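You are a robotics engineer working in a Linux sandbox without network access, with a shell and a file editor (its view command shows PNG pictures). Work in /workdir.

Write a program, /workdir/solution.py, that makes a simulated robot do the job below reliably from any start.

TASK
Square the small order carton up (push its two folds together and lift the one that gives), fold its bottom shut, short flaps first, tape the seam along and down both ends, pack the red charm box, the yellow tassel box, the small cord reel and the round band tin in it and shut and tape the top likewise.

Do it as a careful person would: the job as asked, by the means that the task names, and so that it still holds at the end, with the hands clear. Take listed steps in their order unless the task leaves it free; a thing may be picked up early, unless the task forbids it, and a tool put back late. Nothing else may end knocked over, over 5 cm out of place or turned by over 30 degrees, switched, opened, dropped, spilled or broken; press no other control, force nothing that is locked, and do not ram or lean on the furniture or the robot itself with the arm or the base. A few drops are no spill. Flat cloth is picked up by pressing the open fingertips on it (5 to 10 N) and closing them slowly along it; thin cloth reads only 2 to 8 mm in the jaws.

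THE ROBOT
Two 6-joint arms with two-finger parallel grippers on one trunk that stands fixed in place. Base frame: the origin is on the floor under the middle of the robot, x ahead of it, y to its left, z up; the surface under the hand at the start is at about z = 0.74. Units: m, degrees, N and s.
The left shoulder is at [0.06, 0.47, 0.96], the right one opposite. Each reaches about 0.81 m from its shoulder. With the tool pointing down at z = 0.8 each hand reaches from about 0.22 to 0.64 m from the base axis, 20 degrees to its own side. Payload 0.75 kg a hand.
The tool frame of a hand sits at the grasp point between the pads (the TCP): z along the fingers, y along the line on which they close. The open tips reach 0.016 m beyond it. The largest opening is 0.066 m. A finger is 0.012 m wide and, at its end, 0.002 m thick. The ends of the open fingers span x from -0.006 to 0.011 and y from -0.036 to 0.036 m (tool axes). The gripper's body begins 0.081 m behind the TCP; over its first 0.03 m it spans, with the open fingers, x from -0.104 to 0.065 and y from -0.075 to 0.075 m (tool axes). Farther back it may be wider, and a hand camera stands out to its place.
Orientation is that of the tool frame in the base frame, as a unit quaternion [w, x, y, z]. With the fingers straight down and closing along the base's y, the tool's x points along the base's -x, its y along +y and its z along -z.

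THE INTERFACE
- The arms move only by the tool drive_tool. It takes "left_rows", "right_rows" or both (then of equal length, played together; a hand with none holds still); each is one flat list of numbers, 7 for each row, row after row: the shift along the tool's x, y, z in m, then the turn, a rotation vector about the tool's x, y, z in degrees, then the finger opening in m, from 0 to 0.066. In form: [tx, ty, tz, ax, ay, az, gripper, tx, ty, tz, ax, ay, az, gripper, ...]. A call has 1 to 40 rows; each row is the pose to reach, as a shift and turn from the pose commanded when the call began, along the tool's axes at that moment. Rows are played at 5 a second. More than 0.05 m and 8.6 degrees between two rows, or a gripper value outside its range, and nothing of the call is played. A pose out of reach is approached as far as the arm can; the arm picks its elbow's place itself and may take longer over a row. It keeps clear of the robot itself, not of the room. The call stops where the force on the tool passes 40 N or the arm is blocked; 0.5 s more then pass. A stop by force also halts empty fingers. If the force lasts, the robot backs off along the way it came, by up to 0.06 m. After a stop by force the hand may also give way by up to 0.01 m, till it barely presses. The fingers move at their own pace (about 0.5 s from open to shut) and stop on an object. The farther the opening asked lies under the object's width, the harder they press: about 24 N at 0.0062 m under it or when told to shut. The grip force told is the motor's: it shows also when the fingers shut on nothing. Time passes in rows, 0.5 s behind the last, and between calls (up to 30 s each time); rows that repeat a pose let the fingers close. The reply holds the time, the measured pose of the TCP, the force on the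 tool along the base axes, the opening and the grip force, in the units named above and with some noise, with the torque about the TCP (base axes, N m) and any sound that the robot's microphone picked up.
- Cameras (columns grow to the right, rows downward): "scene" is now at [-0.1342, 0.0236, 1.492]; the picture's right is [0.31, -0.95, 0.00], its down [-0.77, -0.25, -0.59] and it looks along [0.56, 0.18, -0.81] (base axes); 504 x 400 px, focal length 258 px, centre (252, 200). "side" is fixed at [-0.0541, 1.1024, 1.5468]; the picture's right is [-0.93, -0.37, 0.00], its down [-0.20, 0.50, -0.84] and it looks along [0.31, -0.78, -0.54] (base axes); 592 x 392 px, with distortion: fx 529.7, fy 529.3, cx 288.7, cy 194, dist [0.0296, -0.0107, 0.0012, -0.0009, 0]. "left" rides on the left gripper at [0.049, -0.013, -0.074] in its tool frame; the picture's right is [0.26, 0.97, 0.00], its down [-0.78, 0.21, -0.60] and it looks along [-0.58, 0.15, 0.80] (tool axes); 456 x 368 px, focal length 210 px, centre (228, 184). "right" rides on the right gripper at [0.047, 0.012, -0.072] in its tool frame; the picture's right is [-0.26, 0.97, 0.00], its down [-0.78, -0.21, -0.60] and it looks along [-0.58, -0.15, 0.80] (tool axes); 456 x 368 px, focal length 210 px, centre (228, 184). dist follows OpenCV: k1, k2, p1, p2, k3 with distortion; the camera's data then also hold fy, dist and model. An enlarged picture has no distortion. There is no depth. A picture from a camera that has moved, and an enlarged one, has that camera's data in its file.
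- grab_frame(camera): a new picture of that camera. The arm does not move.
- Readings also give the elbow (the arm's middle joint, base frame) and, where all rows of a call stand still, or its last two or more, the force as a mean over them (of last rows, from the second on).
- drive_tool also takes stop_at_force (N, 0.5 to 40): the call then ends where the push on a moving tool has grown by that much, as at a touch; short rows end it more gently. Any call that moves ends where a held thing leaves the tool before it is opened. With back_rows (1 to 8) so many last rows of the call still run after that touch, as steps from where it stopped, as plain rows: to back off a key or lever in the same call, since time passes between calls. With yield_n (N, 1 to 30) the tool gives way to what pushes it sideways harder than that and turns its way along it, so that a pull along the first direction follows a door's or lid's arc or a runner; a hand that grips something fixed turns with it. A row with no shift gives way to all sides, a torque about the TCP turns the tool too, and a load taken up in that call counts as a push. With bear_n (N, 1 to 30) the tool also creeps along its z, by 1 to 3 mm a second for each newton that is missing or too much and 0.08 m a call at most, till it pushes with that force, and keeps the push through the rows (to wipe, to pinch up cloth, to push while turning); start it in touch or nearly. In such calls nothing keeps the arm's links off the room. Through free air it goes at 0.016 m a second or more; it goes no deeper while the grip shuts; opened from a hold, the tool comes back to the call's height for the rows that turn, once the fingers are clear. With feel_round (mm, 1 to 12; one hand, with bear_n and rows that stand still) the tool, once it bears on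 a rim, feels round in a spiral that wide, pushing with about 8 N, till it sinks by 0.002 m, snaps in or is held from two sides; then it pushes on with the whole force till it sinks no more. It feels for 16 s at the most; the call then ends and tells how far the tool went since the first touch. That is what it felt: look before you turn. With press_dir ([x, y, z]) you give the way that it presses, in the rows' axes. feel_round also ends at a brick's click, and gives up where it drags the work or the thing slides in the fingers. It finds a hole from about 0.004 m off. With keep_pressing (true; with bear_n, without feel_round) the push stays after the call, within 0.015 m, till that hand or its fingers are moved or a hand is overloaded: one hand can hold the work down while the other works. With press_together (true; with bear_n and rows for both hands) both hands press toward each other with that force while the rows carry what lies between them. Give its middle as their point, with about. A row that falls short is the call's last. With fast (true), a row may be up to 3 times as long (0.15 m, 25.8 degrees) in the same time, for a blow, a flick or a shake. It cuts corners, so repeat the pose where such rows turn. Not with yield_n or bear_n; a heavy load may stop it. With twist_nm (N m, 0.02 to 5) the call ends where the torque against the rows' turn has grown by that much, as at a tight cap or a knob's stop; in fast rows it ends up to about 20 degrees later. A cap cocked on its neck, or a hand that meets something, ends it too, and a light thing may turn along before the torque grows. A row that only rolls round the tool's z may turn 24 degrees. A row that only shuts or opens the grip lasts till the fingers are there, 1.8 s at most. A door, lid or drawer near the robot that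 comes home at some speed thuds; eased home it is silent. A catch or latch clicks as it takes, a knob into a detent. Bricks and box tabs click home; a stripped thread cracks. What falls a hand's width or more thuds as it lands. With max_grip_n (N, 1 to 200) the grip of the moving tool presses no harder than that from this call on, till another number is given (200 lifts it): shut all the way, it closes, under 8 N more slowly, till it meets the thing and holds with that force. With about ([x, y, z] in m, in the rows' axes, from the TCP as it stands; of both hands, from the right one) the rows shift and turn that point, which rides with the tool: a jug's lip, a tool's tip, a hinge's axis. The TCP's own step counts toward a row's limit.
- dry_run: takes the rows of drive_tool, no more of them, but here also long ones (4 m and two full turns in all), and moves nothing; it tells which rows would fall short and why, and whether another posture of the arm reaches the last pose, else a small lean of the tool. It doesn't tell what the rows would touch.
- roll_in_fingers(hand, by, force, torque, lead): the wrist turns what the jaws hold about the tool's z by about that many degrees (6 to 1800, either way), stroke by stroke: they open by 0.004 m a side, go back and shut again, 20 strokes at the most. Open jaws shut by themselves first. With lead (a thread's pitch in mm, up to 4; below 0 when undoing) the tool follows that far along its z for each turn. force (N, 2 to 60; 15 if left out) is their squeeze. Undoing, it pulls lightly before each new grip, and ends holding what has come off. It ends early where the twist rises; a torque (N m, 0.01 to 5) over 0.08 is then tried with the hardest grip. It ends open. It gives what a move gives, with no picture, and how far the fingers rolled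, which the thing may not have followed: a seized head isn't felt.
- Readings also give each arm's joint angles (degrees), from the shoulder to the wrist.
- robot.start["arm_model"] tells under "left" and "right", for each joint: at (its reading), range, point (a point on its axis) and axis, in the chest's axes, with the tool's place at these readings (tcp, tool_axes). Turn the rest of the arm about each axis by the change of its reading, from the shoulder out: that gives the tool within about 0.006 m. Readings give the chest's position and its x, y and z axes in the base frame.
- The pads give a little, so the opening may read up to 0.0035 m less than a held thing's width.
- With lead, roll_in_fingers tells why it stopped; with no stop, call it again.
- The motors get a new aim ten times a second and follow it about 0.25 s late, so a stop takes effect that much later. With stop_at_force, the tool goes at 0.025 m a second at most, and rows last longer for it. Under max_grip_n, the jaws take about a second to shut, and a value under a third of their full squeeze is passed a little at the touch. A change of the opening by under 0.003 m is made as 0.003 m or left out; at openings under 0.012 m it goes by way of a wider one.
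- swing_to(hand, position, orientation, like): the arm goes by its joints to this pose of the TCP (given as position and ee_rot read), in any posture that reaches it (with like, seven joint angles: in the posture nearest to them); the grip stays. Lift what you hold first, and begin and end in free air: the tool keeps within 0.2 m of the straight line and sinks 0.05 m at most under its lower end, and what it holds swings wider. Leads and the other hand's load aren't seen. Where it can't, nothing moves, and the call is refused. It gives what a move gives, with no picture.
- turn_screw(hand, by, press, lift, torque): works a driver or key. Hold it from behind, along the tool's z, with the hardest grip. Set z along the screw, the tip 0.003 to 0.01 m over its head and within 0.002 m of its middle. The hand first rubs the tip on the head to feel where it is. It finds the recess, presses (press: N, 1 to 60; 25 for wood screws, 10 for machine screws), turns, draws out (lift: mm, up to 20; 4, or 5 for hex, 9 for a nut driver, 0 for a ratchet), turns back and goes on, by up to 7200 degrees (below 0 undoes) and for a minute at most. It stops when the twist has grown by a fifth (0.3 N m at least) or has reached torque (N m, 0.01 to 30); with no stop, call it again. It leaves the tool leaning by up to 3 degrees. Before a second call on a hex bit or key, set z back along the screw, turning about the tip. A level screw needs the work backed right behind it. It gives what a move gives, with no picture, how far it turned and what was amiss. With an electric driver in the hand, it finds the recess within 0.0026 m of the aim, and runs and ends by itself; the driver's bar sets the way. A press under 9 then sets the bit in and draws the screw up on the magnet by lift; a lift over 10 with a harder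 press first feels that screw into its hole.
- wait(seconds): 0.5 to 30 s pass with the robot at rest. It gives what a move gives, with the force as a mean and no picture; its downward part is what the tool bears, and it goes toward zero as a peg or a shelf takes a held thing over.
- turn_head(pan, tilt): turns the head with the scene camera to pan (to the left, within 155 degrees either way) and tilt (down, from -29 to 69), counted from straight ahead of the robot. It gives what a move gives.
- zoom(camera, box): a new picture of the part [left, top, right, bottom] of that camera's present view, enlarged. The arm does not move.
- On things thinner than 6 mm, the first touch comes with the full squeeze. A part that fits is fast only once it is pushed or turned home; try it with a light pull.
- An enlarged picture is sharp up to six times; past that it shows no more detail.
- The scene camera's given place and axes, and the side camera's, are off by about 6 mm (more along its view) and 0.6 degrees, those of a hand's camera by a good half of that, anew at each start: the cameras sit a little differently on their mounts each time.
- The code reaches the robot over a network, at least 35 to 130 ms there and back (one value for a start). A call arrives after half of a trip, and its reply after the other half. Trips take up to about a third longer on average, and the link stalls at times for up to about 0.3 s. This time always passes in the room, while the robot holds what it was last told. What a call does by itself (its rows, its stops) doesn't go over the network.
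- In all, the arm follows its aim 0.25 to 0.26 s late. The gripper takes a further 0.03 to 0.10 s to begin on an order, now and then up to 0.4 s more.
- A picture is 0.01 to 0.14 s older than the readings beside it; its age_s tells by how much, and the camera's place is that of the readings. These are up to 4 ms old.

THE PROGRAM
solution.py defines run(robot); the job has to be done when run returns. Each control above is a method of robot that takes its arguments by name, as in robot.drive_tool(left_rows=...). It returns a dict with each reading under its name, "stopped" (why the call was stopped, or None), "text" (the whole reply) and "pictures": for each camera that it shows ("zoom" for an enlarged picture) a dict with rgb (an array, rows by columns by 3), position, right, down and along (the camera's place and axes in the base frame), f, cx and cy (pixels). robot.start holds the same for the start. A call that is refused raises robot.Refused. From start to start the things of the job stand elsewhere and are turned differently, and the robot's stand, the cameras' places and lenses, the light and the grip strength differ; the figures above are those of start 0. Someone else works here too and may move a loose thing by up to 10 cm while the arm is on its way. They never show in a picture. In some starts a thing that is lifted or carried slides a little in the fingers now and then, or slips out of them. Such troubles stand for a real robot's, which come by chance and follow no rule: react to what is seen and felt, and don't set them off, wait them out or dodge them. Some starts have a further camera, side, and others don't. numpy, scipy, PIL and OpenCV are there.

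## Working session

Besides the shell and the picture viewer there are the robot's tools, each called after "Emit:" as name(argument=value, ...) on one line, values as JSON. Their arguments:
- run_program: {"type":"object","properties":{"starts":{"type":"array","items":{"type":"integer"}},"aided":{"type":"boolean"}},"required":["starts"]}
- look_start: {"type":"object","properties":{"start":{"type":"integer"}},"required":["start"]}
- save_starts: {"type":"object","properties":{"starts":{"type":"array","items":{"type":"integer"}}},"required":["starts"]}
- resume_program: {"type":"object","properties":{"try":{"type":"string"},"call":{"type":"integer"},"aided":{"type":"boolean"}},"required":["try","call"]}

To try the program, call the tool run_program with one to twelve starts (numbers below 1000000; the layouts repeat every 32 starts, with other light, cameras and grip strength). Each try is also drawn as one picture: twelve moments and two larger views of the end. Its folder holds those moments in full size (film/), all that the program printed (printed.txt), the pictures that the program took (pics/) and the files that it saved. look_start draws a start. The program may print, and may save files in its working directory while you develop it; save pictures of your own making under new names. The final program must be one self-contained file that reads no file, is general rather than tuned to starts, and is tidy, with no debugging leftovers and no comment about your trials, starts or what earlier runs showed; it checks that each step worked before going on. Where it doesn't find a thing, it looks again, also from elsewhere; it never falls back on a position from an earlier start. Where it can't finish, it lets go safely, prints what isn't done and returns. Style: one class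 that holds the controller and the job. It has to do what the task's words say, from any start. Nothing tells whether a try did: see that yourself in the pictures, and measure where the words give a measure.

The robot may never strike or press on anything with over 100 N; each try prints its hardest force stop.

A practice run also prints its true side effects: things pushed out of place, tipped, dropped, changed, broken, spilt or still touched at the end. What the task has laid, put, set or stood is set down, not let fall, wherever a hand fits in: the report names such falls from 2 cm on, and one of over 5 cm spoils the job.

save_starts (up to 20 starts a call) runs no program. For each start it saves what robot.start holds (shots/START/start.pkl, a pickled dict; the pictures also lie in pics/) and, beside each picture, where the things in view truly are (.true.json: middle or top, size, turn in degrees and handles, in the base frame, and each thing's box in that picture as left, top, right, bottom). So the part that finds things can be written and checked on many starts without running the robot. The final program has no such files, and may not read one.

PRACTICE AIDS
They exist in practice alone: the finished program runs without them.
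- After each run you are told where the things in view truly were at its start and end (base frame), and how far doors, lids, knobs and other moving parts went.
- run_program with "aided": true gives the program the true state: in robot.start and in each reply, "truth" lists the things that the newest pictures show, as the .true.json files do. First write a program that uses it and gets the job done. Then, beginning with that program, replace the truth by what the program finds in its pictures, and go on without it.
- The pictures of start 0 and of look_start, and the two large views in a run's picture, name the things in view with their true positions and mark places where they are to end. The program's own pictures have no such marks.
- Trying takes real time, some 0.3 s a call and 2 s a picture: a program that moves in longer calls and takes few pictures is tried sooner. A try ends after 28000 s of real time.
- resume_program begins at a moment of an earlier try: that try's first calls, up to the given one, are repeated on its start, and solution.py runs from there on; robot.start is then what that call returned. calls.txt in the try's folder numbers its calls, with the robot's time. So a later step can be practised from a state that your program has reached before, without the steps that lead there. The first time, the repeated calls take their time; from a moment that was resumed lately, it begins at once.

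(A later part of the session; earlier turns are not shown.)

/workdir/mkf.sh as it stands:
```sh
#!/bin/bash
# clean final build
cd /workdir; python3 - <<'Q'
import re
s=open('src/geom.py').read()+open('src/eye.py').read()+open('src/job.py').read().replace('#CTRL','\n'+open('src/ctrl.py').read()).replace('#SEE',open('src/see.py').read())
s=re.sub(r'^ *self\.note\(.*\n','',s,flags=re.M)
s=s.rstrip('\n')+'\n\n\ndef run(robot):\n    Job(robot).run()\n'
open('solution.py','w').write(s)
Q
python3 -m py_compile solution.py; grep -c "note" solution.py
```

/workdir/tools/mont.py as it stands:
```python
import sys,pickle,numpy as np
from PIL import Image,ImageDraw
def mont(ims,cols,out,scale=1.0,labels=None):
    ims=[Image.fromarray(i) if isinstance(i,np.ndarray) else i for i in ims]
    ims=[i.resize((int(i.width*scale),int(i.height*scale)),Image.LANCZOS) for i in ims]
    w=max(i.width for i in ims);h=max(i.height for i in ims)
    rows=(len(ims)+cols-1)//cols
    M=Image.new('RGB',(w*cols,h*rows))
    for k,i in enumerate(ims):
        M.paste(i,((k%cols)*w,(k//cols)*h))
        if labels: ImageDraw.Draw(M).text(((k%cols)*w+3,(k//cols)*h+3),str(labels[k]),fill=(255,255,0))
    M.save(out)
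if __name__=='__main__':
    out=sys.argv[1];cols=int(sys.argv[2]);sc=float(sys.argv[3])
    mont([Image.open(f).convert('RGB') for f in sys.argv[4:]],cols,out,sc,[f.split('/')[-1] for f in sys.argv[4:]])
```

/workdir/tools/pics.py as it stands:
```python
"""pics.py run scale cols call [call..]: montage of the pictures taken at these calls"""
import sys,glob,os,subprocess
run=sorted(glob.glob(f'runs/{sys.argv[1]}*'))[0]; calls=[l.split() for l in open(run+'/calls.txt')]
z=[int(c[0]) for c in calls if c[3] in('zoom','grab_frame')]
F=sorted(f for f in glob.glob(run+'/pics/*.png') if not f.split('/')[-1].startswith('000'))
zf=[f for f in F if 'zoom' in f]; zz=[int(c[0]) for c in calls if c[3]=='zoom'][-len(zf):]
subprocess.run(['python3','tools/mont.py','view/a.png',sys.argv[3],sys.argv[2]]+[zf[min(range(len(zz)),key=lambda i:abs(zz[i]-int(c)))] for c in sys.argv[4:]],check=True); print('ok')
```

Emit:
run_program(starts=[27,91], aided=true)

```text
start 27: the program ran to its end; ended at 309 s after 228 calls; force stops 0; side effects: none; picture: runs/098_start27/film.png
truly, at the start (base frame, m): red charm box middle [0.32, 0.327, 0.758], turned -97.0 degrees; small order carton inside top [0.505, 0.02, 0.828], turned 173.0 degrees; yellow tassel box middle [0.478, 0.34, 0.756], turned -10.0 degrees; small cord reel middle [0.283, -0.311, 0.759], turned -137.0 degrees; round band tin middle [0.402, -0.325, 0.755], turned -90.0 degrees; small order carton back bottom flap middle [0.342, 0.09, 0.752], turned to 0.0 degrees (shut 90.0, open 0.0); small order carton right bottom flap middle [0.307, 0.091, 0.745], turned to -0.0 degrees (shut 90.0, open 0.0); small order carton back top flap middle [0.319, -0.096, 0.752], turned to 0.0 degrees (shut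 90.0, open 0.0); small order carton back wall middle [0.331, -0.003, 0.752], turned to 178.0 degrees (shut 90.0, open 0.0); small order carton front bottom flap middle [0.511, 0.069, 0.742], turned to 0.0 degrees (shut 90.0, open 0.0); small order carton left bottom flap middle [0.545, 0.061, 0.749], turned to 0.0 degrees (shut 90.0, open 0.0); small order carton left wall middle [0.534, -0.028, 0.749], turned to 2.0 degrees (shut 90.0, open 0.0); small order carton front top flap middle [0.488, -0.117, 0.742], turned to 0.0 degrees (shut 90.0, open 0.0); small order carton left top flap middle [0.523, -0.117, 0.749], turned to 0.0 degrees (shut 90.0, open 0.0); white yarn cone middle [0.657, 0.45, 0.807], turned 90.0 degrees; gold yarn cone middle [0.747, 0.32, 0.807], turned 90.0 degrees
truly, at the end (base frame, m): small order carton middle [0.295, 0.011, 0.876], turned -82.0 degrees; red charm box middle [0.32, 0.327, 0.758], turned -97.0 degrees; small order carton inside top [0.381, 0.022, 0.921], turned -82.0 degrees; yellow tassel box middle [0.478, 0.34, 0.756], turned -10.0 degrees; small cord reel middle [0.547, -0.289, 0.759], turned 178.0 degrees; round band tin middle [0.466, -0.3, 0.755], turned -82.0 degrees; small order carton left wall middle [0.363, 0.149, 0.876], turned to 93.9 degrees (shut 90.0, open 0.0); small order carton right wall middle [0.396, -0.093, 0.876], turned to 93.9 degrees (shut 90.0, open 0.0); small order carton left bottom flap middle [0.363, 0.149, 0.966], turned to 0.3 degrees (shut 90.0, open 0.0); small order carton right bottom flap middle [0.396, -0.093, 0.966], turned to -0.0 degrees (shut 90.0, open 0.0); small order carton right top flap middle [0.396, -0.093, 0.787], turned to -0.0 degrees (shut 90.0, open 0.0); small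 order carton left top flap middle [0.363, 0.149, 0.787], turned to 0.3 degrees (shut 90.0, open 0.0); small order carton back wall middle [0.465, 0.046, 0.876], turned to 86.1 degrees (shut 90.0, open 0.0); small order carton back bottom flap middle [0.464, 0.046, 0.97], turned to 0.5 degrees (shut 90.0, open 0.0); small order carton front bottom flap middle [0.295, 0.011, 0.97], turned to 1.2 degrees (shut 90.0, open 0.0); small order carton back top flap middle [0.464, 0.046, 0.783], turned to 0.9 degrees (shut 90.0, open 0.0)
truly, parts that move: small order carton back bottom flap turns from 90 (shut) to 0 (open) degrees: 0 at the start, 0 to 0.5 on the way, 0.5 at the end; small order carton right bottom flap turns from 90 (shut) to 0 (open) degrees: -0 at the start, -0.1 to -0 on the way, -0 at the end; small order carton back top flap turns from 90 (shut) to 0 (open) degrees: 0 at the start, 0 to 2.4 on the way, 0.9 at the end; small order carton back wall turns from 90 (shut) to 0 (open) degrees: 178 at the start, 45 to 178 on the way, 86.1 at the end; small order carton front bottom flap turns from 90 (shut) to 0 (open) degrees: 0 at the start, 0 to 1.3 on the way, 1.2 at the end; small order carton left bottom flap turns from 90 (shut) to 0 (open) degrees: 0 at the start, 0 to 0.4 on the way, 0.3 at the end; small order carton left wall turns from 90 (shut) to 0 (open) degrees: 2 at the start, 2 to 135 on the way, 93.9 at the end; small order carton front top flap turns from 90 (shut) to 0 (open) degrees: 0 at the start, 0 to 0.6 on the way, 0.6 at the end
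Trying again to make room, because the round band tin is not in the hand.

start 91: the program ran to its end; ended at 286 s after 204 calls; force stops 1, the hardest at 40 N; side effects: none; picture: runs/098_start91/film.png
truly, at the start (base frame, m): red charm box middle [0.32, 0.327, 0.758], turned -97.0 degrees; small order carton inside top [0.505, 0.021, 0.828], turned 173.0 degrees; yellow tassel box middle [0.478, 0.34, 0.756], turned -10.0 degrees; small cord reel middle [0.283, -0.311, 0.759], turned -137.0 degrees; round band tin middle [0.402, -0.325, 0.755], turned -90.0 degrees; small order carton back top flap middle [0.319, -0.096, 0.752], turned to 0.0 degrees (shut 90.0, open 0.0); small order carton back wall middle [0.331, -0.003, 0.752], turned to 178.0 degrees (shut 90.0, open 0.0); small order carton back bottom flap middle [0.342, 0.09, 0.752], turned to 0.0 degrees (shut 90.0, open 0.0); small order carton front top flap middle [0.488, -0.117, 0.742], turned to 0.0 degrees (shut 90.0, open 0.0); small order carton left top flap middle [0.523, -0.117, 0.749], turned to 0.0 degrees (shut 90.0, open 0.0); small order carton left wall middle [0.534, -0.028, 0.749], turned to 2.0 degrees (shut 90.0, open 0.0); small order carton front bottom flap middle [0.511, 0.069, 0.742], turned to 0.0 degrees (shut 90.0, open 0.0); small order carton left bottom flap middle [0.545, 0.061, 0.749], turned to 0.0 degrees (shut 90.0, open 0.0); red tape gun middle [0.411, -0.438, 0.769], turned 5.0 degrees
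truly, at the end (base frame, m): small order carton middle [0.299, 0.015, 0.876], turned -84.0 degrees; red charm box middle [0.32, 0.327, 0.758], turned -97.0 degrees; small order carton inside top [0.385, 0.024, 0.921], turned -84.0 degrees; yellow tassel box middle [0.478, 0.34, 0.756], turned -10.0 degrees; small cord reel middle [0.48, -0.291, 0.759], turned -135.0 degrees; round band tin middle [0.402, -0.325, 0.755], turned -90.0 degrees; small order carton left wall middle [0.371, 0.15, 0.876], turned to 93.3 degrees (shut 90.0, open 0.0); small order carton right wall middle [0.398, -0.092, 0.876], turned to 93.3 degrees (shut 90.0, open 0.0); small order carton left bottom flap middle [0.371, 0.15, 0.966], turned to 0.3 degrees (shut 90.0, open 0.0); small order carton right bottom flap middle [0.398, -0.092, 0.966], turned to -0.0 degrees (shut 90.0, open 0.0); small order carton right top flap middle [0.398, -0.092, 0.787], turned to -0.0 degrees (shut 90.0, open 0.0); small order carton left top flap middle [0.371, 0.15, 0.787], turned to 0.2 degrees (shut 90.0, open 0.0); small order carton back wall middle [0.47, 0.044, 0.876], turned to 86.7 degrees (shut 90.0, open 0.0); small order carton back bottom flap middle [0.47, 0.044, 0.97], turned to 0.5 degrees (shut 90.0, open 0.0); small order carton front bottom flap middle [0.3, 0.015, 0.97], turned to 0.7 degrees (shut 90.0, open 0.0); small order carton back top flap middle [0.47, 0.044, 0.783], turned to 0.9 degrees (shut 90.0, open 0.0)
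truly, parts that move: small order carton back top flap turns from 90 (shut) to 0 (open) degrees: 0 at the start, 0 to 1.3 on the way, 0.9 at the end; small order carton back wall turns from 90 (shut) to 0 (open) degrees: 178 at the start, 45 to 178 on the way, 86.7 at the end; small order carton back bottom flap turns from 90 (shut) to 0 (open) degrees: 0 at the start, 0 to 0.5 on the way, 0.5 at the end; small order carton front top flap turns from 90 (shut) to 0 (open) degrees: 0 at the start, 0 to 0.7 on the way, 0.7 at the end; small order carton left top flap turns from 90 (shut) to 0 (open) degrees: 0 at the start, 0 to 0.3 on the way, 0.2 at the end; small order carton left wall turns from 90 (shut) to 0 (open) degrees: 2 at the start, 2 to 135 on the way, 93.3 at the end; small order carton front bottom flap turns from 90 (shut) to 0 (open) degrees: 0 at the start, 0 to 0.7 on the way, 0.7 at the end; small order carton left bottom flap turns from 90 (shut) to 0 (open) degrees: 0 at the start, 0 to 0.3 on the way, 0.3 at the end
Trying again to make room, because stopped in row 11 (right hand): the force on the tool passed its limit at 40 N (the readings are from after the stop).
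```

```bash
cd /workdir; for s in 27 91; do echo == $s; sed -n '/^## 1/,/^## 2/p' runs/098_start$s/log.txt | cut -c1-170; done
```

```text
== 27
## 1 make room @37
[38|36] aside band [0.4,-0.324,0.755] [0.47,-0.31,0.755]: item-tcp(-70,74,366) t0
[39]   thing ban 8% E(-0,0,0)
[41]   thing ban 2% E(6,-11,0)
[44]   thing ban 2% E(8,-9,-0)
[52|50] at band: R e(2,1,0) F(-1,-1,2) g66 item-tcp(16,6,5) t0
[55|54] gripped band: R e(4,2,1) F(-4,-2,4) g53 item-tcp(17,5,4) t0
   STOP 56 in row 6 (right hand): the held thing left the tool r2,-1,3 F0,-0,-1
!TROUBLE the round band tin is not in the hand
[58]   carton 1% E(0,1,0)  | [4, 0, 0]
[59]   thing tas 2% E(-3,-2,1)
[60]   thing cha 0% E(-2,-1,0)
[61]   thing ban 8% E(-1,1,-0)
[62|60] aside band [0.426,-0.327,0.755] [0.47,-0.31,0.755]: item-tcp(-98,69,365) t0
[63]   thing ban 9% E(-1,1,-0)
[65]   thing ban 2% E(3,-10,-0)
[67]   thing ban 3% E(5,-9,-0)
[75|74] at band: R e(1,3,1) F(-0,-0,2) g66 item-tcp(13,3,6) t0
[78|78] gripped band: R e(3,3,0) F(-3,-2,5) g53 item-tcp(14,4,6) t0
[85]   thing ban 9% E(-1,0,-0)
[86]   thing cor 4% E(-1,0,0)
[87|91] aside cord [0.282,-0.311,0.759] [0.55,-0.29,0.759]: item-tcp(52,83,364) t0
[88]   thing cor 4% E(1,-1,0)
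[90]   thing cor 2% E(0,1,-0)
[93]   thing cor 2% E(1,2,-0)
[102|107] at cord: R e(0,-1,0) F(-1,-0,1) g66 item-tcp(2,1,8) t0
[105|111] gripped cord: R e(1,0,-0) F(-2,0,1) g53 item-tcp(4,1,7) t0
   route 25,2,141,27,35,-93 22,1,128,21,49,-87 17,34,87,12,46,-41
[112]   thing cor 5% E(-2,0,-0)
[115]   carton 1% E(-0,1,0) wall2 | [4, 0, 0]
[118|136] touch 0.739: L e(0,0,0) F(-2,2,10) g0 R e(-2,-2,-1) F(-0,0,1) g0 | wall2
[120|139] touch 0.741: L e(0,0,0) F(-3,2,11) g0 R e(0,0,0) F(0,-1,4) g0 | wall2
[122|143] turned 25.0: L e(1,5,-1) F(-2,4,1) g0 R e(1,-5,-0) F(-3,-5,2) g0 | wall2
[124]   carton 1% E(-3,-0,-0) wall2 | [4, 0, 0]
[127]   carton 1% E(-3,0,0) wall2 | [4, 0, 0]
[132|155] touch 0.739: L e(0,0,0) F(-2,2,11) g0 R e(-1,0,-2) F(0,0,0) g0 | wall2
[134|158] touch 0.742: L e(0,0,0) F(-1,1,7) g0 R e(0,0,0) F(-6,-5,7) g0 | wall2
[136|162] turned 25.0: L e(-1,-1,-1) F(-0,2,0) g0 R e(9,-5,2) F(-3,-4,3) g0 | wall2
[138]   carton 1% E(-1,-1,-0) wall2 | [4, 0, 0]
[141]   carton 1% E(-2,-1,-1) wall2 | [4, 0, 0]
[146|178] touch 0.74: L e(0,0,0) F(-2,0,8) g0 R e(-0,0,-1) F(0,-0,1) g0 | wall2
[148|181] touch 0.741: L e(-0,0,0) F(-1,1,5) g0 R e(0,0,0) F(-2,-0,6) g0 | wall2
[150|186] turned 25.0: L e(2,6,6) F(2,-2,-2) g0 R e(0,-2,0) F(-2,-2,0) g0 | wall2
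[152]   carton 1% E(-1,-2,-0) wall2 | [4, 0, 0]
[155]   carton 1% E(-0,-2,-0) wall2 | [4, 0, 0]
[159|197] touch 0.739: L e(0,0,0) F(-3,2,14) g0 R e(-0,-0,-0) F(1,1,1) g0 | wall2
[161|200] touch 0.741: L e(0,-0,0) F(-1,2,13) g0 R e(0,0,0) F(-2,-1,9) g0 | wall2
[163|204] turned 18.04: L e(2,0,-2) F(2,-2,-1) g0 R e(-1,0,-2) F(-2,-1,2) g0 | wall2
[165]   carton 1% E(-0,-2,-0) wall2 | [4, 0, 0]
[168]   thing tas 2% E(-2,-2,0)
[169]   thing cha 0% E(-2,-1,0)
[170]   thing ban 8% E(-1,1,-0)
[171]   thing cor 5% E(-1,-0,-0)
## 2 square the carton @171
== 91
## 1 make room @37
[38|35] aside cord [0.28,-0.311,0.759] [0.49,-0.3,0.759]: item-tcp(46,86,362) t0
[39]   thing cor 4% E(-2,-0,0)
[41]   thing cor 2% E(-1,3,0)
[43]   thing cor BAD100% 
[44]   thing cor 0% E(-8,4,0)
[46]   thing cor 4% E(10,-11,0)
[50]   thing cor 4% E(11,-10,0)
[59|59] at cord: R e(2,1,0) F(-2,-1,1) g66 item-tcp(16,7,-0) t0
[62|63] gripped cord: R e(2,0,0) F(-2,-1,3) g52 item-tcp(17,3,-1) t0
   route 34,3,147,-76,22,113 32,17,121,-53,25,86 30,22,115,-50,25,80
[69]   thing cor 5% E(-4,0,0)
[72]   carton 1% E(-4,1,0) wall2 | [4, 0, 0]
[77|89] touch 0.739: L e(0,0,0) F(-3,3,11) g0 R e(1,-0,-1) F(-2,-0,0) g1 | wall2
   STOP 78 in row 11 (right hand): limit at 40 N  r1,-0,-19 F-0,0,2
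!TROUBLE stopped in row 11 (right hand): the force on the tool passed its limit at 40 N (the readin
[82]   carton 1% E(-4,1,0)  | [4, 0, 0]
[83]   thing tas 2% E(-3,-1,1)
[84]   thing cha 0% E(-3,-1,0)
[85]   thing ban 9% E(-3,1,-0)
[86]   thing cor 5% E(-3,1,0)
[89]   carton 1% E(-3,1,0) wall2 | [4, 0, 0]
[94|114] touch 0.739: L e(0,0,0) F(-2,3,11) g0 R e(1,-2,-2) F(-1,-0,-0) g0 | wall2
[96|118] touch 0.741: L e(0,0,-0) F(-2,3,10) g0 R e(0,0,0) F(-2,-2,5) g0 | wall2
[98|122] turned 25.0: L e(0,4,-2) F(-2,3,2) g0 R e(5,-6,-0) F(1,-3,1) g0 | wall2
[100]   carton 1% E(-4,-0,-0) wall2 | [4, 0, 0]
[103]   carton 1% E(-4,0,-0) wall2 | [4, 0, 0]
[108|133] touch 0.739: L e(0,0,0) F(-2,2,10) g0 R e(0,0,-2) F(-2,-1,1) g0 | wall2
[110|136] touch 0.742: L e(0,0,0) F(-2,1,8) g0 R e(0,0,0) F(-6,-4,6) g0 | wall2
[112|140] turned 25.0: L e(2,1,1) F(-2,4,2) g0 R e(11,-6,4) F(-3,-3,1) g0 | wall2
[114]   carton 1% E(-4,-2,-0) wall2 | [4, 0, 0]
[117]   carton 1% E(-3,-3,-0) wall2 | [4, 0, 0]
[122|156] touch 0.74: L e(0,0,0) F(-2,1,3) g0 R e(-3,-2,-3) F(0,1,-0) g0 | wall2
[124|159] touch 0.741: L e(0,-0,0) F(-1,0,0) g0 R e(0,0,0) F(-4,-2,11) g0 | wall2
[126|164] turned 25.0: L e(5,1,8) F(2,-2,-2) g0 R e(-3,-2,-1) F(-2,-1,1) g0 | wall2
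[128]   carton 1% E(-1,-4,-0) wall2 | [4, 0, 0]
[131]   carton 1% E(-2,-4,-0) wall2 | [4, 0, 0]
[136|176] touch 0.739: L e(0,0,0) F(-4,5,17) g0 R e(-2,-1,-2) F(-1,0,0) g0 | wall2
[138|179] touch 0.741: L e(0,0,0) F(-6,5,21) g0 R e(0,0,0) F(-2,-0,8) g0 | wall2
[140|183] turned 18.281: L e(9,1,-4) F(3,-1,0) g0 R e(1,3,2) F(-2,-2,1) g0 | wall2
[142]   carton 1% E(-0,-5,-0) wall2 | [4, 0, 0]
[145]   thing tas 2% E(-4,-2,1)
[146]   thing cha 0% E(-4,-2,1)
[147]   thing ban 9% E(-3,1,-0)
[148]   thing cor 5% E(-4,0,0)
## 2 square the carton @148
```

```bash
cd /workdir && sed -n '53,57p' runs/098_start27/calls.txt | cut -c1-260; echo; sed -n '76,79p' runs/098_start91/calls.txt | cut -c1-300; python3 tools/pics.py 098_start27 0.9 3 44 52 55 58 61 78; grep -n "not in the hand" runs/09[0-8]*/printed.txt | cut -c1-120
```

```text
53 52.2 s drive_tool
54 53.8 s wait
55 53.9 s zoom
56 55.9 s drive_tool
57 59.8 s drive_tool

76 89.2 s drive_tool
77 89.3 s zoom
78 91.9 s drive_tool
79 94.0 s drive_tool
ok
runs/096_start123/printed.txt:1:Trying again to make room, because the round band tin is not in the hand.
runs/096_start124/printed.txt:3:Trying again to pack the yellow tassel box, because the yellow tassel box is not in the 
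runs/096_start125/printed.txt:13:Trying again to tape the top, because the tape gun is not in the hand.
runs/098_start27/printed.txt:1:Trying again to make room, because the round band tin is not in the hand.
```

View /workdir/view/a.png

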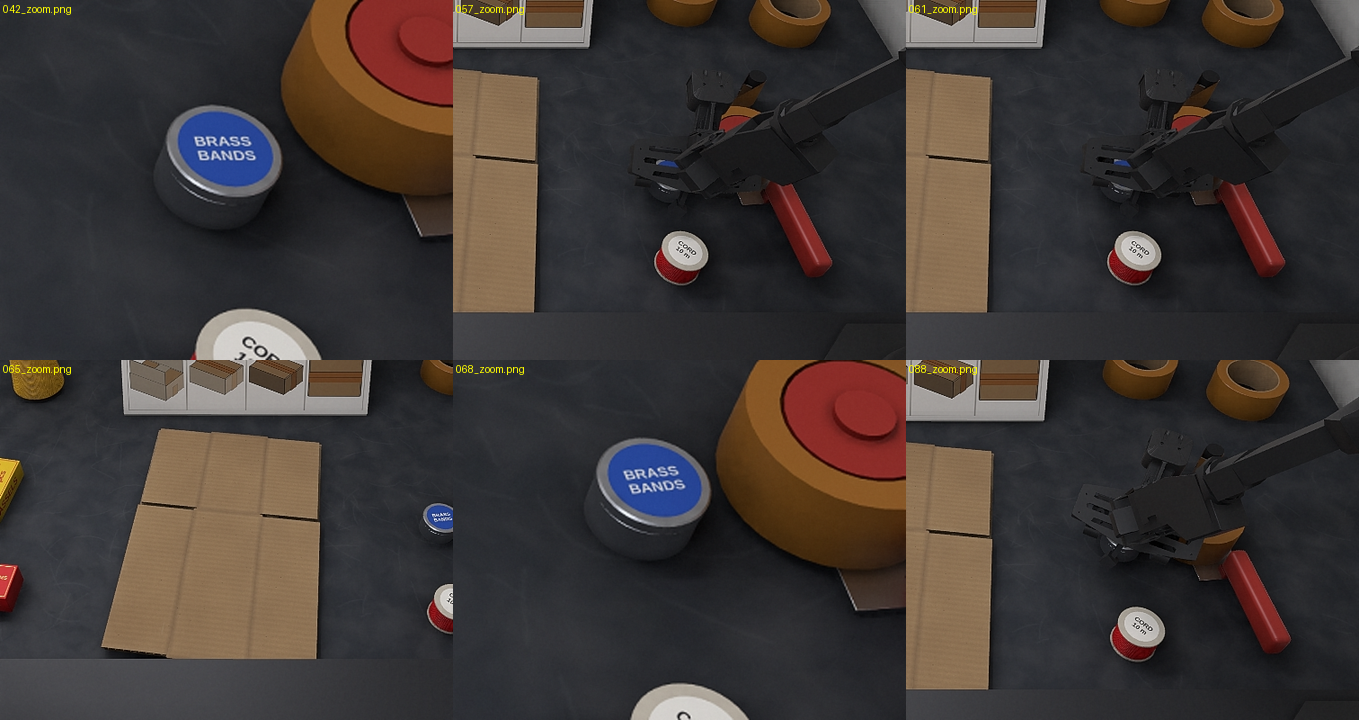

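```bash
cd /workdir && ./mkf.sh && cp solution.py final_099.py && wc -l solution.py && grep -n "note(\|truth\|/workdir\|open(" solution.py | head; python3 -m pyflakes solution.py 2>/dev/null | head
```

```text
0
```

Emit:
run_program(starts=[135,136,137,138,139,140,141,142,143,144,145,146], aided=false)

```text
start 135: the program ran to its end; ended at 1093 s after 585 calls; force stops 0; side effects: none; picture: runs/099_start135/film.png
truly, at the start (base frame, m): small order carton middle [0.389, 0.004, 0.742], turned -74.0 degrees; red charm box middle [0.346, 0.265, 0.758], turned 111.0 degrees; small order carton inside top [0.347, -0.008, 0.828], turned -74.0 degrees; yellow tassel box middle [0.56, 0.217, 0.756], turned 19.0 degrees; small cord reel middle [0.323, -0.343, 0.759], turned -85.0 degrees; round band tin middle [0.443, -0.345, 0.755], turned -13.0 degrees; small order carton back bottom flap middle [0.347, -0.185, 0.752], turned to 0.0 degrees (shut 90.0, open 0.0); small order carton back wall middle [0.437, -0.159, 0.752], turned to 178.0 degrees (shut 90.0, open 0.0); small order carton left wall middle [0.38, 0.038, 0.749], turned to 2.0 degrees (shut 90.0, open 0.0); small order carton left bottom flap middle [0.293, 0.013, 0.749], turned to 0.0 degrees (shut 90.0, open 0.0); small order carton left top flap middle [0.466, 0.063, 0.749], turned to 0.0 degrees (shut 90.0, open 0.0); small order carton front bottom flap middle [0.299, -0.022, 0.742], turned to 0.0 degrees (shut 90.0, open 0.0); small order carton back top flap middle [0.527, -0.133, 0.752], turned to 0.0 degrees (shut 90.0, open 0.0); small order carton front top flap middle [0.479, 0.03, 0.742], turned to 0.0 degrees (shut 90.0, open 0.0); carton leaflet middle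 [0.71, -0.103, 0.873], turned -86.0 degrees; red tape gun middle [0.585, -0.47, 0.769], turned 6.0 degrees
truly, at the end (base frame, m): small order carton middle [0.43, -0.056, 0.792], turned -41.0 degrees; red charm box middle [0.346, -0.147, 0.765], turned -39.0 degrees; small order carton inside top [0.373, -0.122, 0.748], turned -41.0 degrees; yellow tassel box middle [0.374, -0.078, 0.763], turned 139.0 degrees; small cord reel middle [0.351, -0.143, 0.802], turned 2.0 degrees; round band tin middle [0.334, -0.07, 0.794], turned 76.0 degrees; small order carton back top flap middle [0.347, -0.157, 0.843], turned to 90.2 degrees (shut 90.0, open 0.0); small order carton right top flap middle [0.433, -0.175, 0.838], turned to 91.3 degrees (shut 90.0, open 0.0); small order carton back wall middle [0.318, -0.19, 0.792], turned to 91.0 degrees (shut 90.0, open 0.0); small order carton right wall middle [0.466, -0.203, 0.792], turned to 89.0 degrees (shut 90.0, open 0.0); small order carton front top flap middle [0.402, -0.089, 0.843], turned to 90.3 degrees (shut 90.0, open 0.0); small order carton left top flap middle [0.315, -0.071, 0.839], turned to 90.0 degrees (shut 90.0, open 0.0)
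truly, parts that move: small order carton back bottom flap turns from 90 (shut) to 0 (open) degrees: 0 at the start, -2.7 to 90.4 on the way, 90 at the end; small order carton back wall turns from 90 (shut) to 0 (open) degrees: 178 at the start, 45 to 178 on the way, 91 at the end; small order carton left wall turns from 90 (shut) to 0 (open) degrees: 2 at the start, 2 to 135 on the way, 89 at the end; small order carton left bottom flap turns from 90 (shut) to 0 (open) degrees: 0 at the start, 0 to 150.4 on the way, 89.7 at the end; small order carton left top flap turns from 90 (shut) to 0 (open) degrees: 0 at the start, 0 to 95.4 on the way, 90 at the end; small order carton front bottom flap turns from 90 (shut) to 0 (open) degrees: 0 at the start, -2.6 to 90.3 on the way, 90 at the end; small order carton back top flap turns from 90 (shut) to 0 (open) degrees: 0 at the start, -75.6 to 90.3 on the way, 90.2 at the end; small order carton front top flap turns from 90 (shut) to 0 (open) degrees: 0 at the start, -13 to 90.3 on the way, 90.3 at the end

start 136: the program ran to its end; ended at 750 s after 497 calls; force stops 0; side effects: round band tin was let fall 3 cm into its place; picture: runs/099_start136/film.png
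truly, at the start (base frame, m): small order carton middle [0.427, 0.079, 0.742], turned -89.0 degrees; red charm box middle [0.369, 0.318, 0.758], turned 68.0 degrees; small order carton inside top [0.382, 0.079, 0.828], turned -89.0 degrees; yellow tassel box middle [0.529, 0.276, 0.756], turned -175.0 degrees; small cord reel middle [0.635, -0.319, 0.759], turned -107.0 degrees; round band tin middle [0.403, -0.295, 0.755], turned -64.0 degrees; small order carton left bottom flap middle [0.336, 0.113, 0.749], turned to 0.0 degrees (shut 90.0, open 0.0); small order carton back bottom flap middle [0.335, -0.092, 0.752], turned to 0.0 degrees (shut 90.0, open 0.0); small order carton front bottom flap middle [0.333, 0.078, 0.742], turned to 0.0 degrees (shut 90.0, open 0.0); small order carton left wall middle [0.426, 0.114, 0.749], turned to 2.0 degrees (shut 90.0, open 0.0); small order carton back wall middle [0.428, -0.091, 0.752], turned to 178.0 degrees (shut 90.0, open 0.0); small order carton left top flap middle [0.516, 0.115, 0.749], turned to 0.0 degrees (shut 90.0, open 0.0); small order carton front top flap middle [0.52, 0.08, 0.742], turned to 0.0 degrees (shut 90.0, open 0.0); small order carton back top flap middle [0.522, -0.09, 0.752], turned to 0.0 degrees (shut 90.0, open 0.0)
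truly, at the end (base frame, m): small order carton middle [0.473, 0.046, 0.793], turned -85.0 degrees; red charm box middle [0.351, 0.035, 0.765], turned -86.0 degrees; small order carton inside top [0.387, 0.039, 0.748], turned -85.0 degrees; yellow tassel box middle [0.42, 0.051, 0.764], turned -85.0 degrees; small cord reel middle [0.635, -0.319, 0.759], turned -107.0 degrees; round band tin middle [0.385, 0.138, 0.774], turned 0.0 degrees; small order carton left top flap middle [0.377, 0.157, 0.883], turned to 0.0 degrees (shut 90.0, open 0.0); red tape gun middle [0.452, -0.452, 0.769], turned -11.0 degrees; small order carton right top flap middle [0.396, -0.086, 0.883], turned to -0.0 degrees (shut 90.0, open 0.0); small order carton left wall middle [0.377, 0.157, 0.793], turned to 87.7 degrees (shut 90.0, open 0.0)
truly, parts that move: small order carton left bottom flap turns from 90 (shut) to 0 (open) degrees: 0 at the start, 0 to 157.6 on the way, 89.9 at the end; small order carton back bottom flap turns from 90 (shut) to 0 (open) degrees: 0 at the start, 0 to 90.3 on the way, 90.1 at the end; small order carton front bottom flap turns from 90 (shut) to 0 (open) degrees: 0 at the start, 0 to 89.9 on the way, 89.8 at the end; small order carton left wall turns from 90 (shut) to 0 (open) degrees: 2 at the start, 2 to 135 on the way, 87.7 at the end; small order carton back wall turns from 90 (shut) to 0 (open) degrees: 178 at the start, 45 to 178 on the way, 92.3 at the end; small order carton left top flap turns from 90 (shut) to 0 (open) degrees: 0 at the start, 0 to 0 on the way, 0 at the end; small order carton front top flap turns from 90 (shut) to 0 (open) degrees: 0 at the start, -12.1 to 2.9 on the way, 1.3 at the end; small order carton back top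 flap turns from 90 (shut) to 0 (open) degrees: 0 at the start, -74.9 to 2.5 on the way, -42.8 at the end
Trying again to pack the round band tin, because the round band tin is not to be seen in the carton.
Trying again to pack the round band tin, because the round band tin is not to be found.
Trying again to pack the round band tin, because the round band tin is not to be found.
Trying again to pack the round band tin, because the round band tin is not to be found.
Trying again to pack the round band tin, because the round band tin is not to be found.
Trying again to pack the round band tin, because the round band tin is not to be found.
Trying again to pack the round band tin, because the round band tin is not to be found.
Stopped because the round band tin is not to be found. Not done: pack the round band tin; pack the small cord reel; fold the short top flaps; fold the near top flap; fold the far top flap; tape the top.

start 137: the program ran to its end; ended at 1218 s after 643 calls; force stops 0; side effects: none; picture: runs/099_start137/film.png
truly, at the start (base frame, m): small order carton middle [0.382, 0.135, 0.742], turned -90.0 degrees; red charm box middle [0.346, 0.454, 0.758], turned -88.0 degrees; small order carton inside top [0.337, 0.135, 0.828], turned -90.0 degrees; yellow tassel box middle [0.449, 0.327, 0.756], turned 96.0 degrees; small cord reel middle [0.287, -0.217, 0.759], turned -178.0 degrees; round band tin middle [0.412, -0.203, 0.755], turned -73.0 degrees; small order carton back bottom flap middle [0.288, -0.035, 0.752], turned to 0.0 degrees (shut 90.0, open 0.0); small order carton back wall middle [0.382, -0.035, 0.752], turned to 178.0 degrees (shut 90.0, open 0.0); small order carton left wall middle [0.382,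 0.17, 0.749], turned to 2.0 degrees (shut 90.0, open 0.0); small order carton left bottom flap middle [0.292, 0.17, 0.749], turned to 0.0 degrees (shut 90.0, open 0.0); small order carton left top flap middle [0.472, 0.17, 0.749], turned to 0.0 degrees (shut 90.0, open 0.0); small order carton front bottom flap middle [0.288, 0.135, 0.742], turned to 0.0 degrees (shut 90.0, open 0.0); small order carton back top flap middle [0.476, -0.035, 0.752], turned to 0.0 degrees (shut 90.0, open 0.0); small order carton front top flap middle [0.476, 0.135, 0.742], turned to 0.0 degrees (shut 90.0, open 0.0); red tape gun middle [0.411, -0.338, 0.769], turned 5.0 degrees
truly, at the end (base frame, m): small order carton middle [0.436, -0.043, 0.792], turned -40.0 degrees; red charm box middle [0.35, -0.132, 0.765], turned 141.0 degrees; small order carton inside top [0.38, -0.11, 0.748], turned -40.0 degrees; yellow tassel box middle [0.386, -0.059, 0.763], turned -41.0 degrees; small cord reel middle [0.364, -0.138, 0.802], turned -141.0 degrees; round band tin middle [0.338, -0.056, 0.792], turned -3.0 degrees; red tape gun middle [0.414, -0.344, 0.769], turned -3.0 degrees; small order carton back top flap middle [0.354, -0.145, 0.843], turned to 90.2 degrees (shut 90.0, open 0.0); small order carton right top flap middle [0.441, -0.162, 0.837], turned to 93.5 degrees (shut 90.0, open 0.0); small order carton back wall middle [0.327, -0.178, 0.792], turned to 91.1 degrees (shut 90.0, open 0.0); small order carton right wall middle [0.474, -0.189, 0.792], turned to 88.9 degrees (shut 90.0, open 0.0); small order carton front top flap middle [0.408, -0.076, 0.843], turned to 90.3 degrees (shut 90.0, open 0.0); small order carton left top flap middle [0.322, -0.059, 0.839], turned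 to 90.1 degrees (shut 90.0, open 0.0)
truly, parts that move: small order carton back bottom flap turns from 90 (shut) to 0 (open) degrees: 0 at the start, -1.7 to 90.4 on the way, 90 at the end; small order carton back wall turns from 90 (shut) to 0 (open) degrees: 178 at the start, 45 to 178 on the way, 91.1 at the end; small order carton left wall turns from 90 (shut) to 0 (open) degrees: 2 at the start, 2 to 135 on the way, 88.9 at the end; small order carton left bottom flap turns from 90 (shut) to 0 (open) degrees: 0 at the start, 0 to 158.6 on the way, 89.7 at the end; small order carton left top flap turns from 90 (shut) to 0 (open) degrees: 0 at the start, 0 to 98.7 on the way, 90.1 at the end; small order carton front bottom flap turns from 90 (shut) to 0 (open) degrees: 0 at the start, -0.8 to 90.4 on the way, 90 at the end; small order carton back top flap turns from 90 (shut) to 0 (open) degrees: 0 at the start, -77.5 to 90.4 on the way, 90.2 at the end; small order carton front top flap turns from 90 (shut) to 0 (open) degrees: 0 at the start, -12.3 to 90.3 on the way, 90.3 at the end
Trying again to pack the yellow tassel box, because the yellow tassel box is not in the hand.

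start 138: the program ran to its end; ended at 1353 s after 778 calls; force stops 0; side effects: none; picture: runs/099_start138/film.png
truly, at the start (base frame, m): small order carton middle [0.403, -0.041, 0.742], turned -85.0 degrees; red charm box middle [0.375, 0.216, 0.758], turned 102.0 degrees; small order carton inside top [0.359, -0.045, 0.828], turned -85.0 degrees; yellow tassel box middle [0.545, 0.146, 0.756], turned 12.0 degrees; small cord reel middle [0.36, -0.381, 0.759], turned -7.0 degrees; round band tin middle [0.462, -0.375, 0.755], turned -67.0 degrees; small order carton back wall middle [0.419, -0.21, 0.752], turned to 178.0 degrees (shut 90.0, open 0.0); small order carton back bottom flap middle [0.326, -0.219, 0.752], turned to 0.0 degrees (shut 90.0, open 0.0); small order carton back top flap middle [0.513, -0.201, 0.752], turned to 0.0 degrees (shut 90.0, open 0.0); small order carton left bottom flap middle [0.31, -0.015, 0.749], turned to 0.0 degrees (shut 90.0, open 0.0); small order carton left wall middle [0.4, -0.006, 0.749], turned to 2.0 degrees (shut 90.0, open 0.0); small order carton front bottom flap middle [0.31, -0.05, 0.742], turned to 0.0 degrees (shut 90.0, open 0.0); small order carton left top flap middle [0.49, 0.002, 0.749], turned to 0.0 degrees (shut 90.0, open 0.0); small order carton front top flap middle [0.497, -0.032, 0.742], turned to 0.0 degrees (shut 90.0, open 0.0); red tape gun middle [0.562, -0.521, 0.769], turned 5.0 degrees; carton leaflet middle [0.781, -0.12, 0.873], turned -79.0 degrees
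truly, at the end (base frame, m): small order carton middle [0.422, -0.061, 0.792], turned -37.0 degrees; red charm box middle [0.331, -0.149, 0.764], turned -40.0 degrees; small order carton inside top [0.37, -0.13, 0.748], turned -37.0 degrees; yellow tassel box middle [0.369, -0.085, 0.763], turned 140.0 degrees; small cord reel middle [0.353, -0.159, 0.8], turned 92.0 degrees; round band tin middle [0.339, -0.092, 0.797], turned 95.0 degrees; small order carton back top flap middle [0.346, -0.167, 0.843], turned to 90.2 degrees (shut 90.0, open 0.0); small order carton right top flap middle [0.433, -0.179, 0.836], turned to 94.2 degrees (shut 90.0, open 0.0); small order carton back wall middle [0.32, -0.202, 0.792], turned to 91.1 degrees (shut 90.0, open 0.0); small order carton right wall middle [0.468, -0.205, 0.792], turned to 88.9 degrees (shut 90.0, open 0.0); small order carton front top flap middle [0.396, -0.096, 0.843], turned to 90.3 degrees (shut 90.0, open 0.0); small order carton left top flap middle [0.308, -0.083, 0.839], turned to 90.1 degrees (shut 90.0, open 0.0); small order carton back bottom flap middle [0.346, -0.167, 0.742], turned to 90.0 degrees (shut 90.0, open 0.0)
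truly, parts that move: small order carton back wall turns from 90 (shut) to 0 (open) degrees: 178 at the start, 45 to 178 on the way, 91.1 at the end; small order carton back bottom flap turns from 90 (shut) to 0 (open) degrees: 0 at the start, 0 to 90.5 on the way, 90 at the end; small order carton back top flap turns from 90 (shut) to 0 (open) degrees: 0 at the start, -76.4 to 90.4 on the way, 90.2 at the end; small order carton left bottom flap turns from 90 (shut) to 0 (open) degrees: 0 at the start, 0 to 161.3 on the way, 89.7 at the end; small order carton left wall turns from 90 (shut) to 0 (open) degrees: 2 at the start, 2 to 135 on the way, 88.9 at the end; small order carton front bottom flap turns from 90 (shut) to 0 (open) degrees: 0 at the start, 0 to 90.8 on the way, 90 at the end; small order carton left top flap turns from 90 (shut) to 0 (open) degrees: 0 at the start, 0 to 98.7 on the way, 90.1 at the end; small order carton front top flap turns from 90 (shut) to 0 (open) degrees: 0 at the start, -12.5 to 90.3 on the way, 90.3 at the end
Trying again to make room, because a finger landed on something beside the yellow tassel box.
Trying again to make room, because a finger landed on something beside the yellow tassel box.
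Trying again to make room, because a finger landed on something beside the yellow tassel box.
Trying again to make room, because a finger landed on something beside the yellow tassel box.
Trying again to make room, because a finger landed on something beside the yellow tassel box.
Trying again to fold the far top flap, because the far flap did not fold.

start 139: the program ran to its end; ended at 716 s after 405 calls; force stops 0; side effects: none; picture: runs/099_start139/film.png
truly, at the start (base frame, m): red charm box middle [0.395, 0.205, 0.758], turned 5.0 degrees; small order carton inside top [0.449, 0.019, 0.828], turned -112.0 degrees; yellow tassel box middle [0.531, 0.279, 0.756], turned -41.0 degrees; small cord reel middle [0.365, -0.31, 0.759], turned 94.0 degrees; round band tin middle [0.586, -0.314, 0.755], turned 77.0 degrees; small order carton left bottom flap middle [0.421, 0.069, 0.749], turned to 0.0 degrees (shut 90.0, open 0.0); small order carton front bottom flap middle [0.404, 0.038, 0.742], turned to 0.0 degrees (shut 90.0, open 0.0); small order carton left wall middle [0.504, 0.035, 0.749], turned to 2.0 degrees (shut 90.0, open 0.0); small order carton back bottom flap middle [0.339, -0.119, 0.752], turned to 0.0 degrees (shut 90.0, open 0.0); small order carton left top flap middle [0.587, 0.001, 0.749], turned to 0.0 degrees (shut 90.0, open 0.0); small order carton right bottom flap middle [0.33, -0.153, 0.745], turned to -0.0 degrees (shut 90.0, open 0.0); small order carton front top flap middle [0.577, -0.033, 0.742], turned to 0.0 degrees (shut 90.0, open 0.0); small order carton back wall middle [0.426, -0.155, 0.752], turned to 178.0 degrees (shut 90.0, open 0.0); small order carton right wall middle [0.413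, -0.187, 0.745], turned to 2.0 degrees (shut 90.0, open 0.0); small order carton back top flap middle [0.513, -0.19, 0.752], turned to 0.0 degrees (shut 90.0, open 0.0); small order carton right top flap middle [0.496, -0.221, 0.745], turned to -0.0 degrees (shut 90.0, open 0.0)
truly, at the end (base frame, m): small order carton middle [0.306, -0.191, 0.876], turned -40.0 degrees; red charm box middle [0.381, 0.264, 0.758], turned 10.0 degrees; small order carton inside top [0.361, -0.125, 0.921], turned -40.0 degrees; yellow tassel box middle [0.532, 0.304, 0.756], turned -41.0 degrees; small cord reel middle [0.351, -0.351, 0.759], turned 88.0 degrees; round band tin middle [0.586, -0.314, 0.755], turned 77.0 degrees; small order carton front bottom flap middle [0.328, -0.165, 0.953], turned to 53.5 degrees (shut 90.0, open 0.0); small order carton right bottom flap middle [0.426, -0.176, 0.918], turned to 96.9 degrees (shut 90.0, open 0.0); small order carton right wall middle [0.457, -0.205, 0.876], turned to 87.7 degrees (shut 90.0, open 0.0); small order carton back bottom flap middle [0.4, -0.089, 0.953], turned to 53.6 degrees (shut 90.0, open 0.0); small order carton left bottom flap middle [0.302, -0.077, 0.919], turned to 96.2 degrees (shut 90.0, open 0.0); small order carton front top flap middle [0.306, -0.19, 0.783], turned to 1.5 degrees (shut 90.0, open 0.0); small order carton right top flap middle [0.457, -0.205, 0.787], turned to 0.0 degrees (shut 90.0, open 0.0); small order carton back wall middle [0.422, -0.062, 0.876], turned to 92.3 degrees (shut 90.0, open 0.0); small order carton left wall middle [0.271, -0.048, 0.876], turned to 87.7 degrees (shut 90.0, open 0.0)
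truly, parts that move: small order carton left bottom flap turns from 90 (shut) to 0 (open) degrees: 0 at the start, 0 to 157.7 on the way, 96.2 at the end; small order carton front bottom flap turns from 90 (shut) to 0 (open) degrees: 0 at the start, 0 to 90.6 on the way, 53.5 at the end; small order carton left wall turns from 90 (shut) to 0 (open) degrees: 2 at the start, 2 to 135 on the way, 87.7 at the end; small order carton back bottom flap turns from 90 (shut) to 0 (open) degrees: 0 at the start, 0 to 90.6 on the way, 53.6 at the end; small order carton left top flap turns from 90 (shut) to 0 (open) degrees: 0 at the start, 0 to 0 on the way, -0 at the end; small order carton right bottom flap turns from 90 (shut) to 0 (open) degrees: -0 at the start, -0 to 159.3 on the way, 96.9 at the end; small order carton front top flap turns from 90 (shut) to 0 (open) degrees: 0 at the start, 0 to 5.6 on the way, 1.5 at the end; small order carton back wall turns from 90 (shut) to 0 (open) degrees: 178 at the start, 45 to 178 on the way, 92.3 at the end
Trying again to square the carton, because the fold did not give.
Trying again to square the carton, because the fingertips missed the folds.
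Trying again to tape the bottom, because the tape gun is not in the hand.
Trying again to tape the bottom, because the right hand cannot reach its place.
Trying again to tape the bottom, because the right hand cannot reach its place.
Trying again to tape the bottom, because the right hand cannot reach its place.
Trying again to tape the bottom, because the right hand cannot reach its place.
Trying again to tape the bottom, because the right hand cannot reach its place.
Trying again to tape the bottom, because the right hand cannot reach its place.
Stopped because the right hand cannot reach its place. Not done: tape the bottom; turn the carton over; open the top wide; pack the yellow tassel box; pack the red charm box; pack the round band tin; pack the small cord reel; fold the short top flaps; fold the near top flap; fold the far top flap; tape the top.

start 140: the program ran to its end; ended at 1309 s after 716 calls; force stops 0; side effects: none; picture: runs/099_start140/film.png
truly, at the start (base frame, m): small order carton middle [0.361, 0.128, 0.742], turned -91.0 degrees; red charm box middle [0.498, 0.334, 0.758], turned 43.0 degrees; small order carton inside top [0.317, 0.128, 0.828], turned -91.0 degrees; yellow tassel box middle [0.292, 0.39, 0.756], turned 104.0 degrees; small cord reel middle [0.383, -0.193, 0.759], turned 51.0 degrees; round band tin middle [0.562, -0.161, 0.755], turned -62.0 degrees; small order carton left wall middle [0.362, 0.163, 0.749], turned to 2.0 degrees (shut 90.0, open 0.0); small order carton back bottom flap middle [0.266, -0.041, 0.752], turned to 0.0 degrees (shut 90.0, open 0.0); small order carton left bottom flap middle [0.272, 0.164, 0.749], turned to 0.0 degrees (shut 90.0, open 0.0); small order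 carton back wall middle [0.36, -0.042, 0.752], turned to 178.0 degrees (shut 90.0, open 0.0); small order carton left top flap middle [0.452, 0.162, 0.749], turned to 0.0 degrees (shut 90.0, open 0.0); small order carton front bottom flap middle [0.268, 0.129, 0.742], turned to 0.0 degrees (shut 90.0, open 0.0); small order carton front top flap middle [0.455, 0.127, 0.742], turned to 0.0 degrees (shut 90.0, open 0.0); small order carton back top flap middle [0.453, -0.043, 0.752], turned to 0.0 degrees (shut 90.0, open 0.0)
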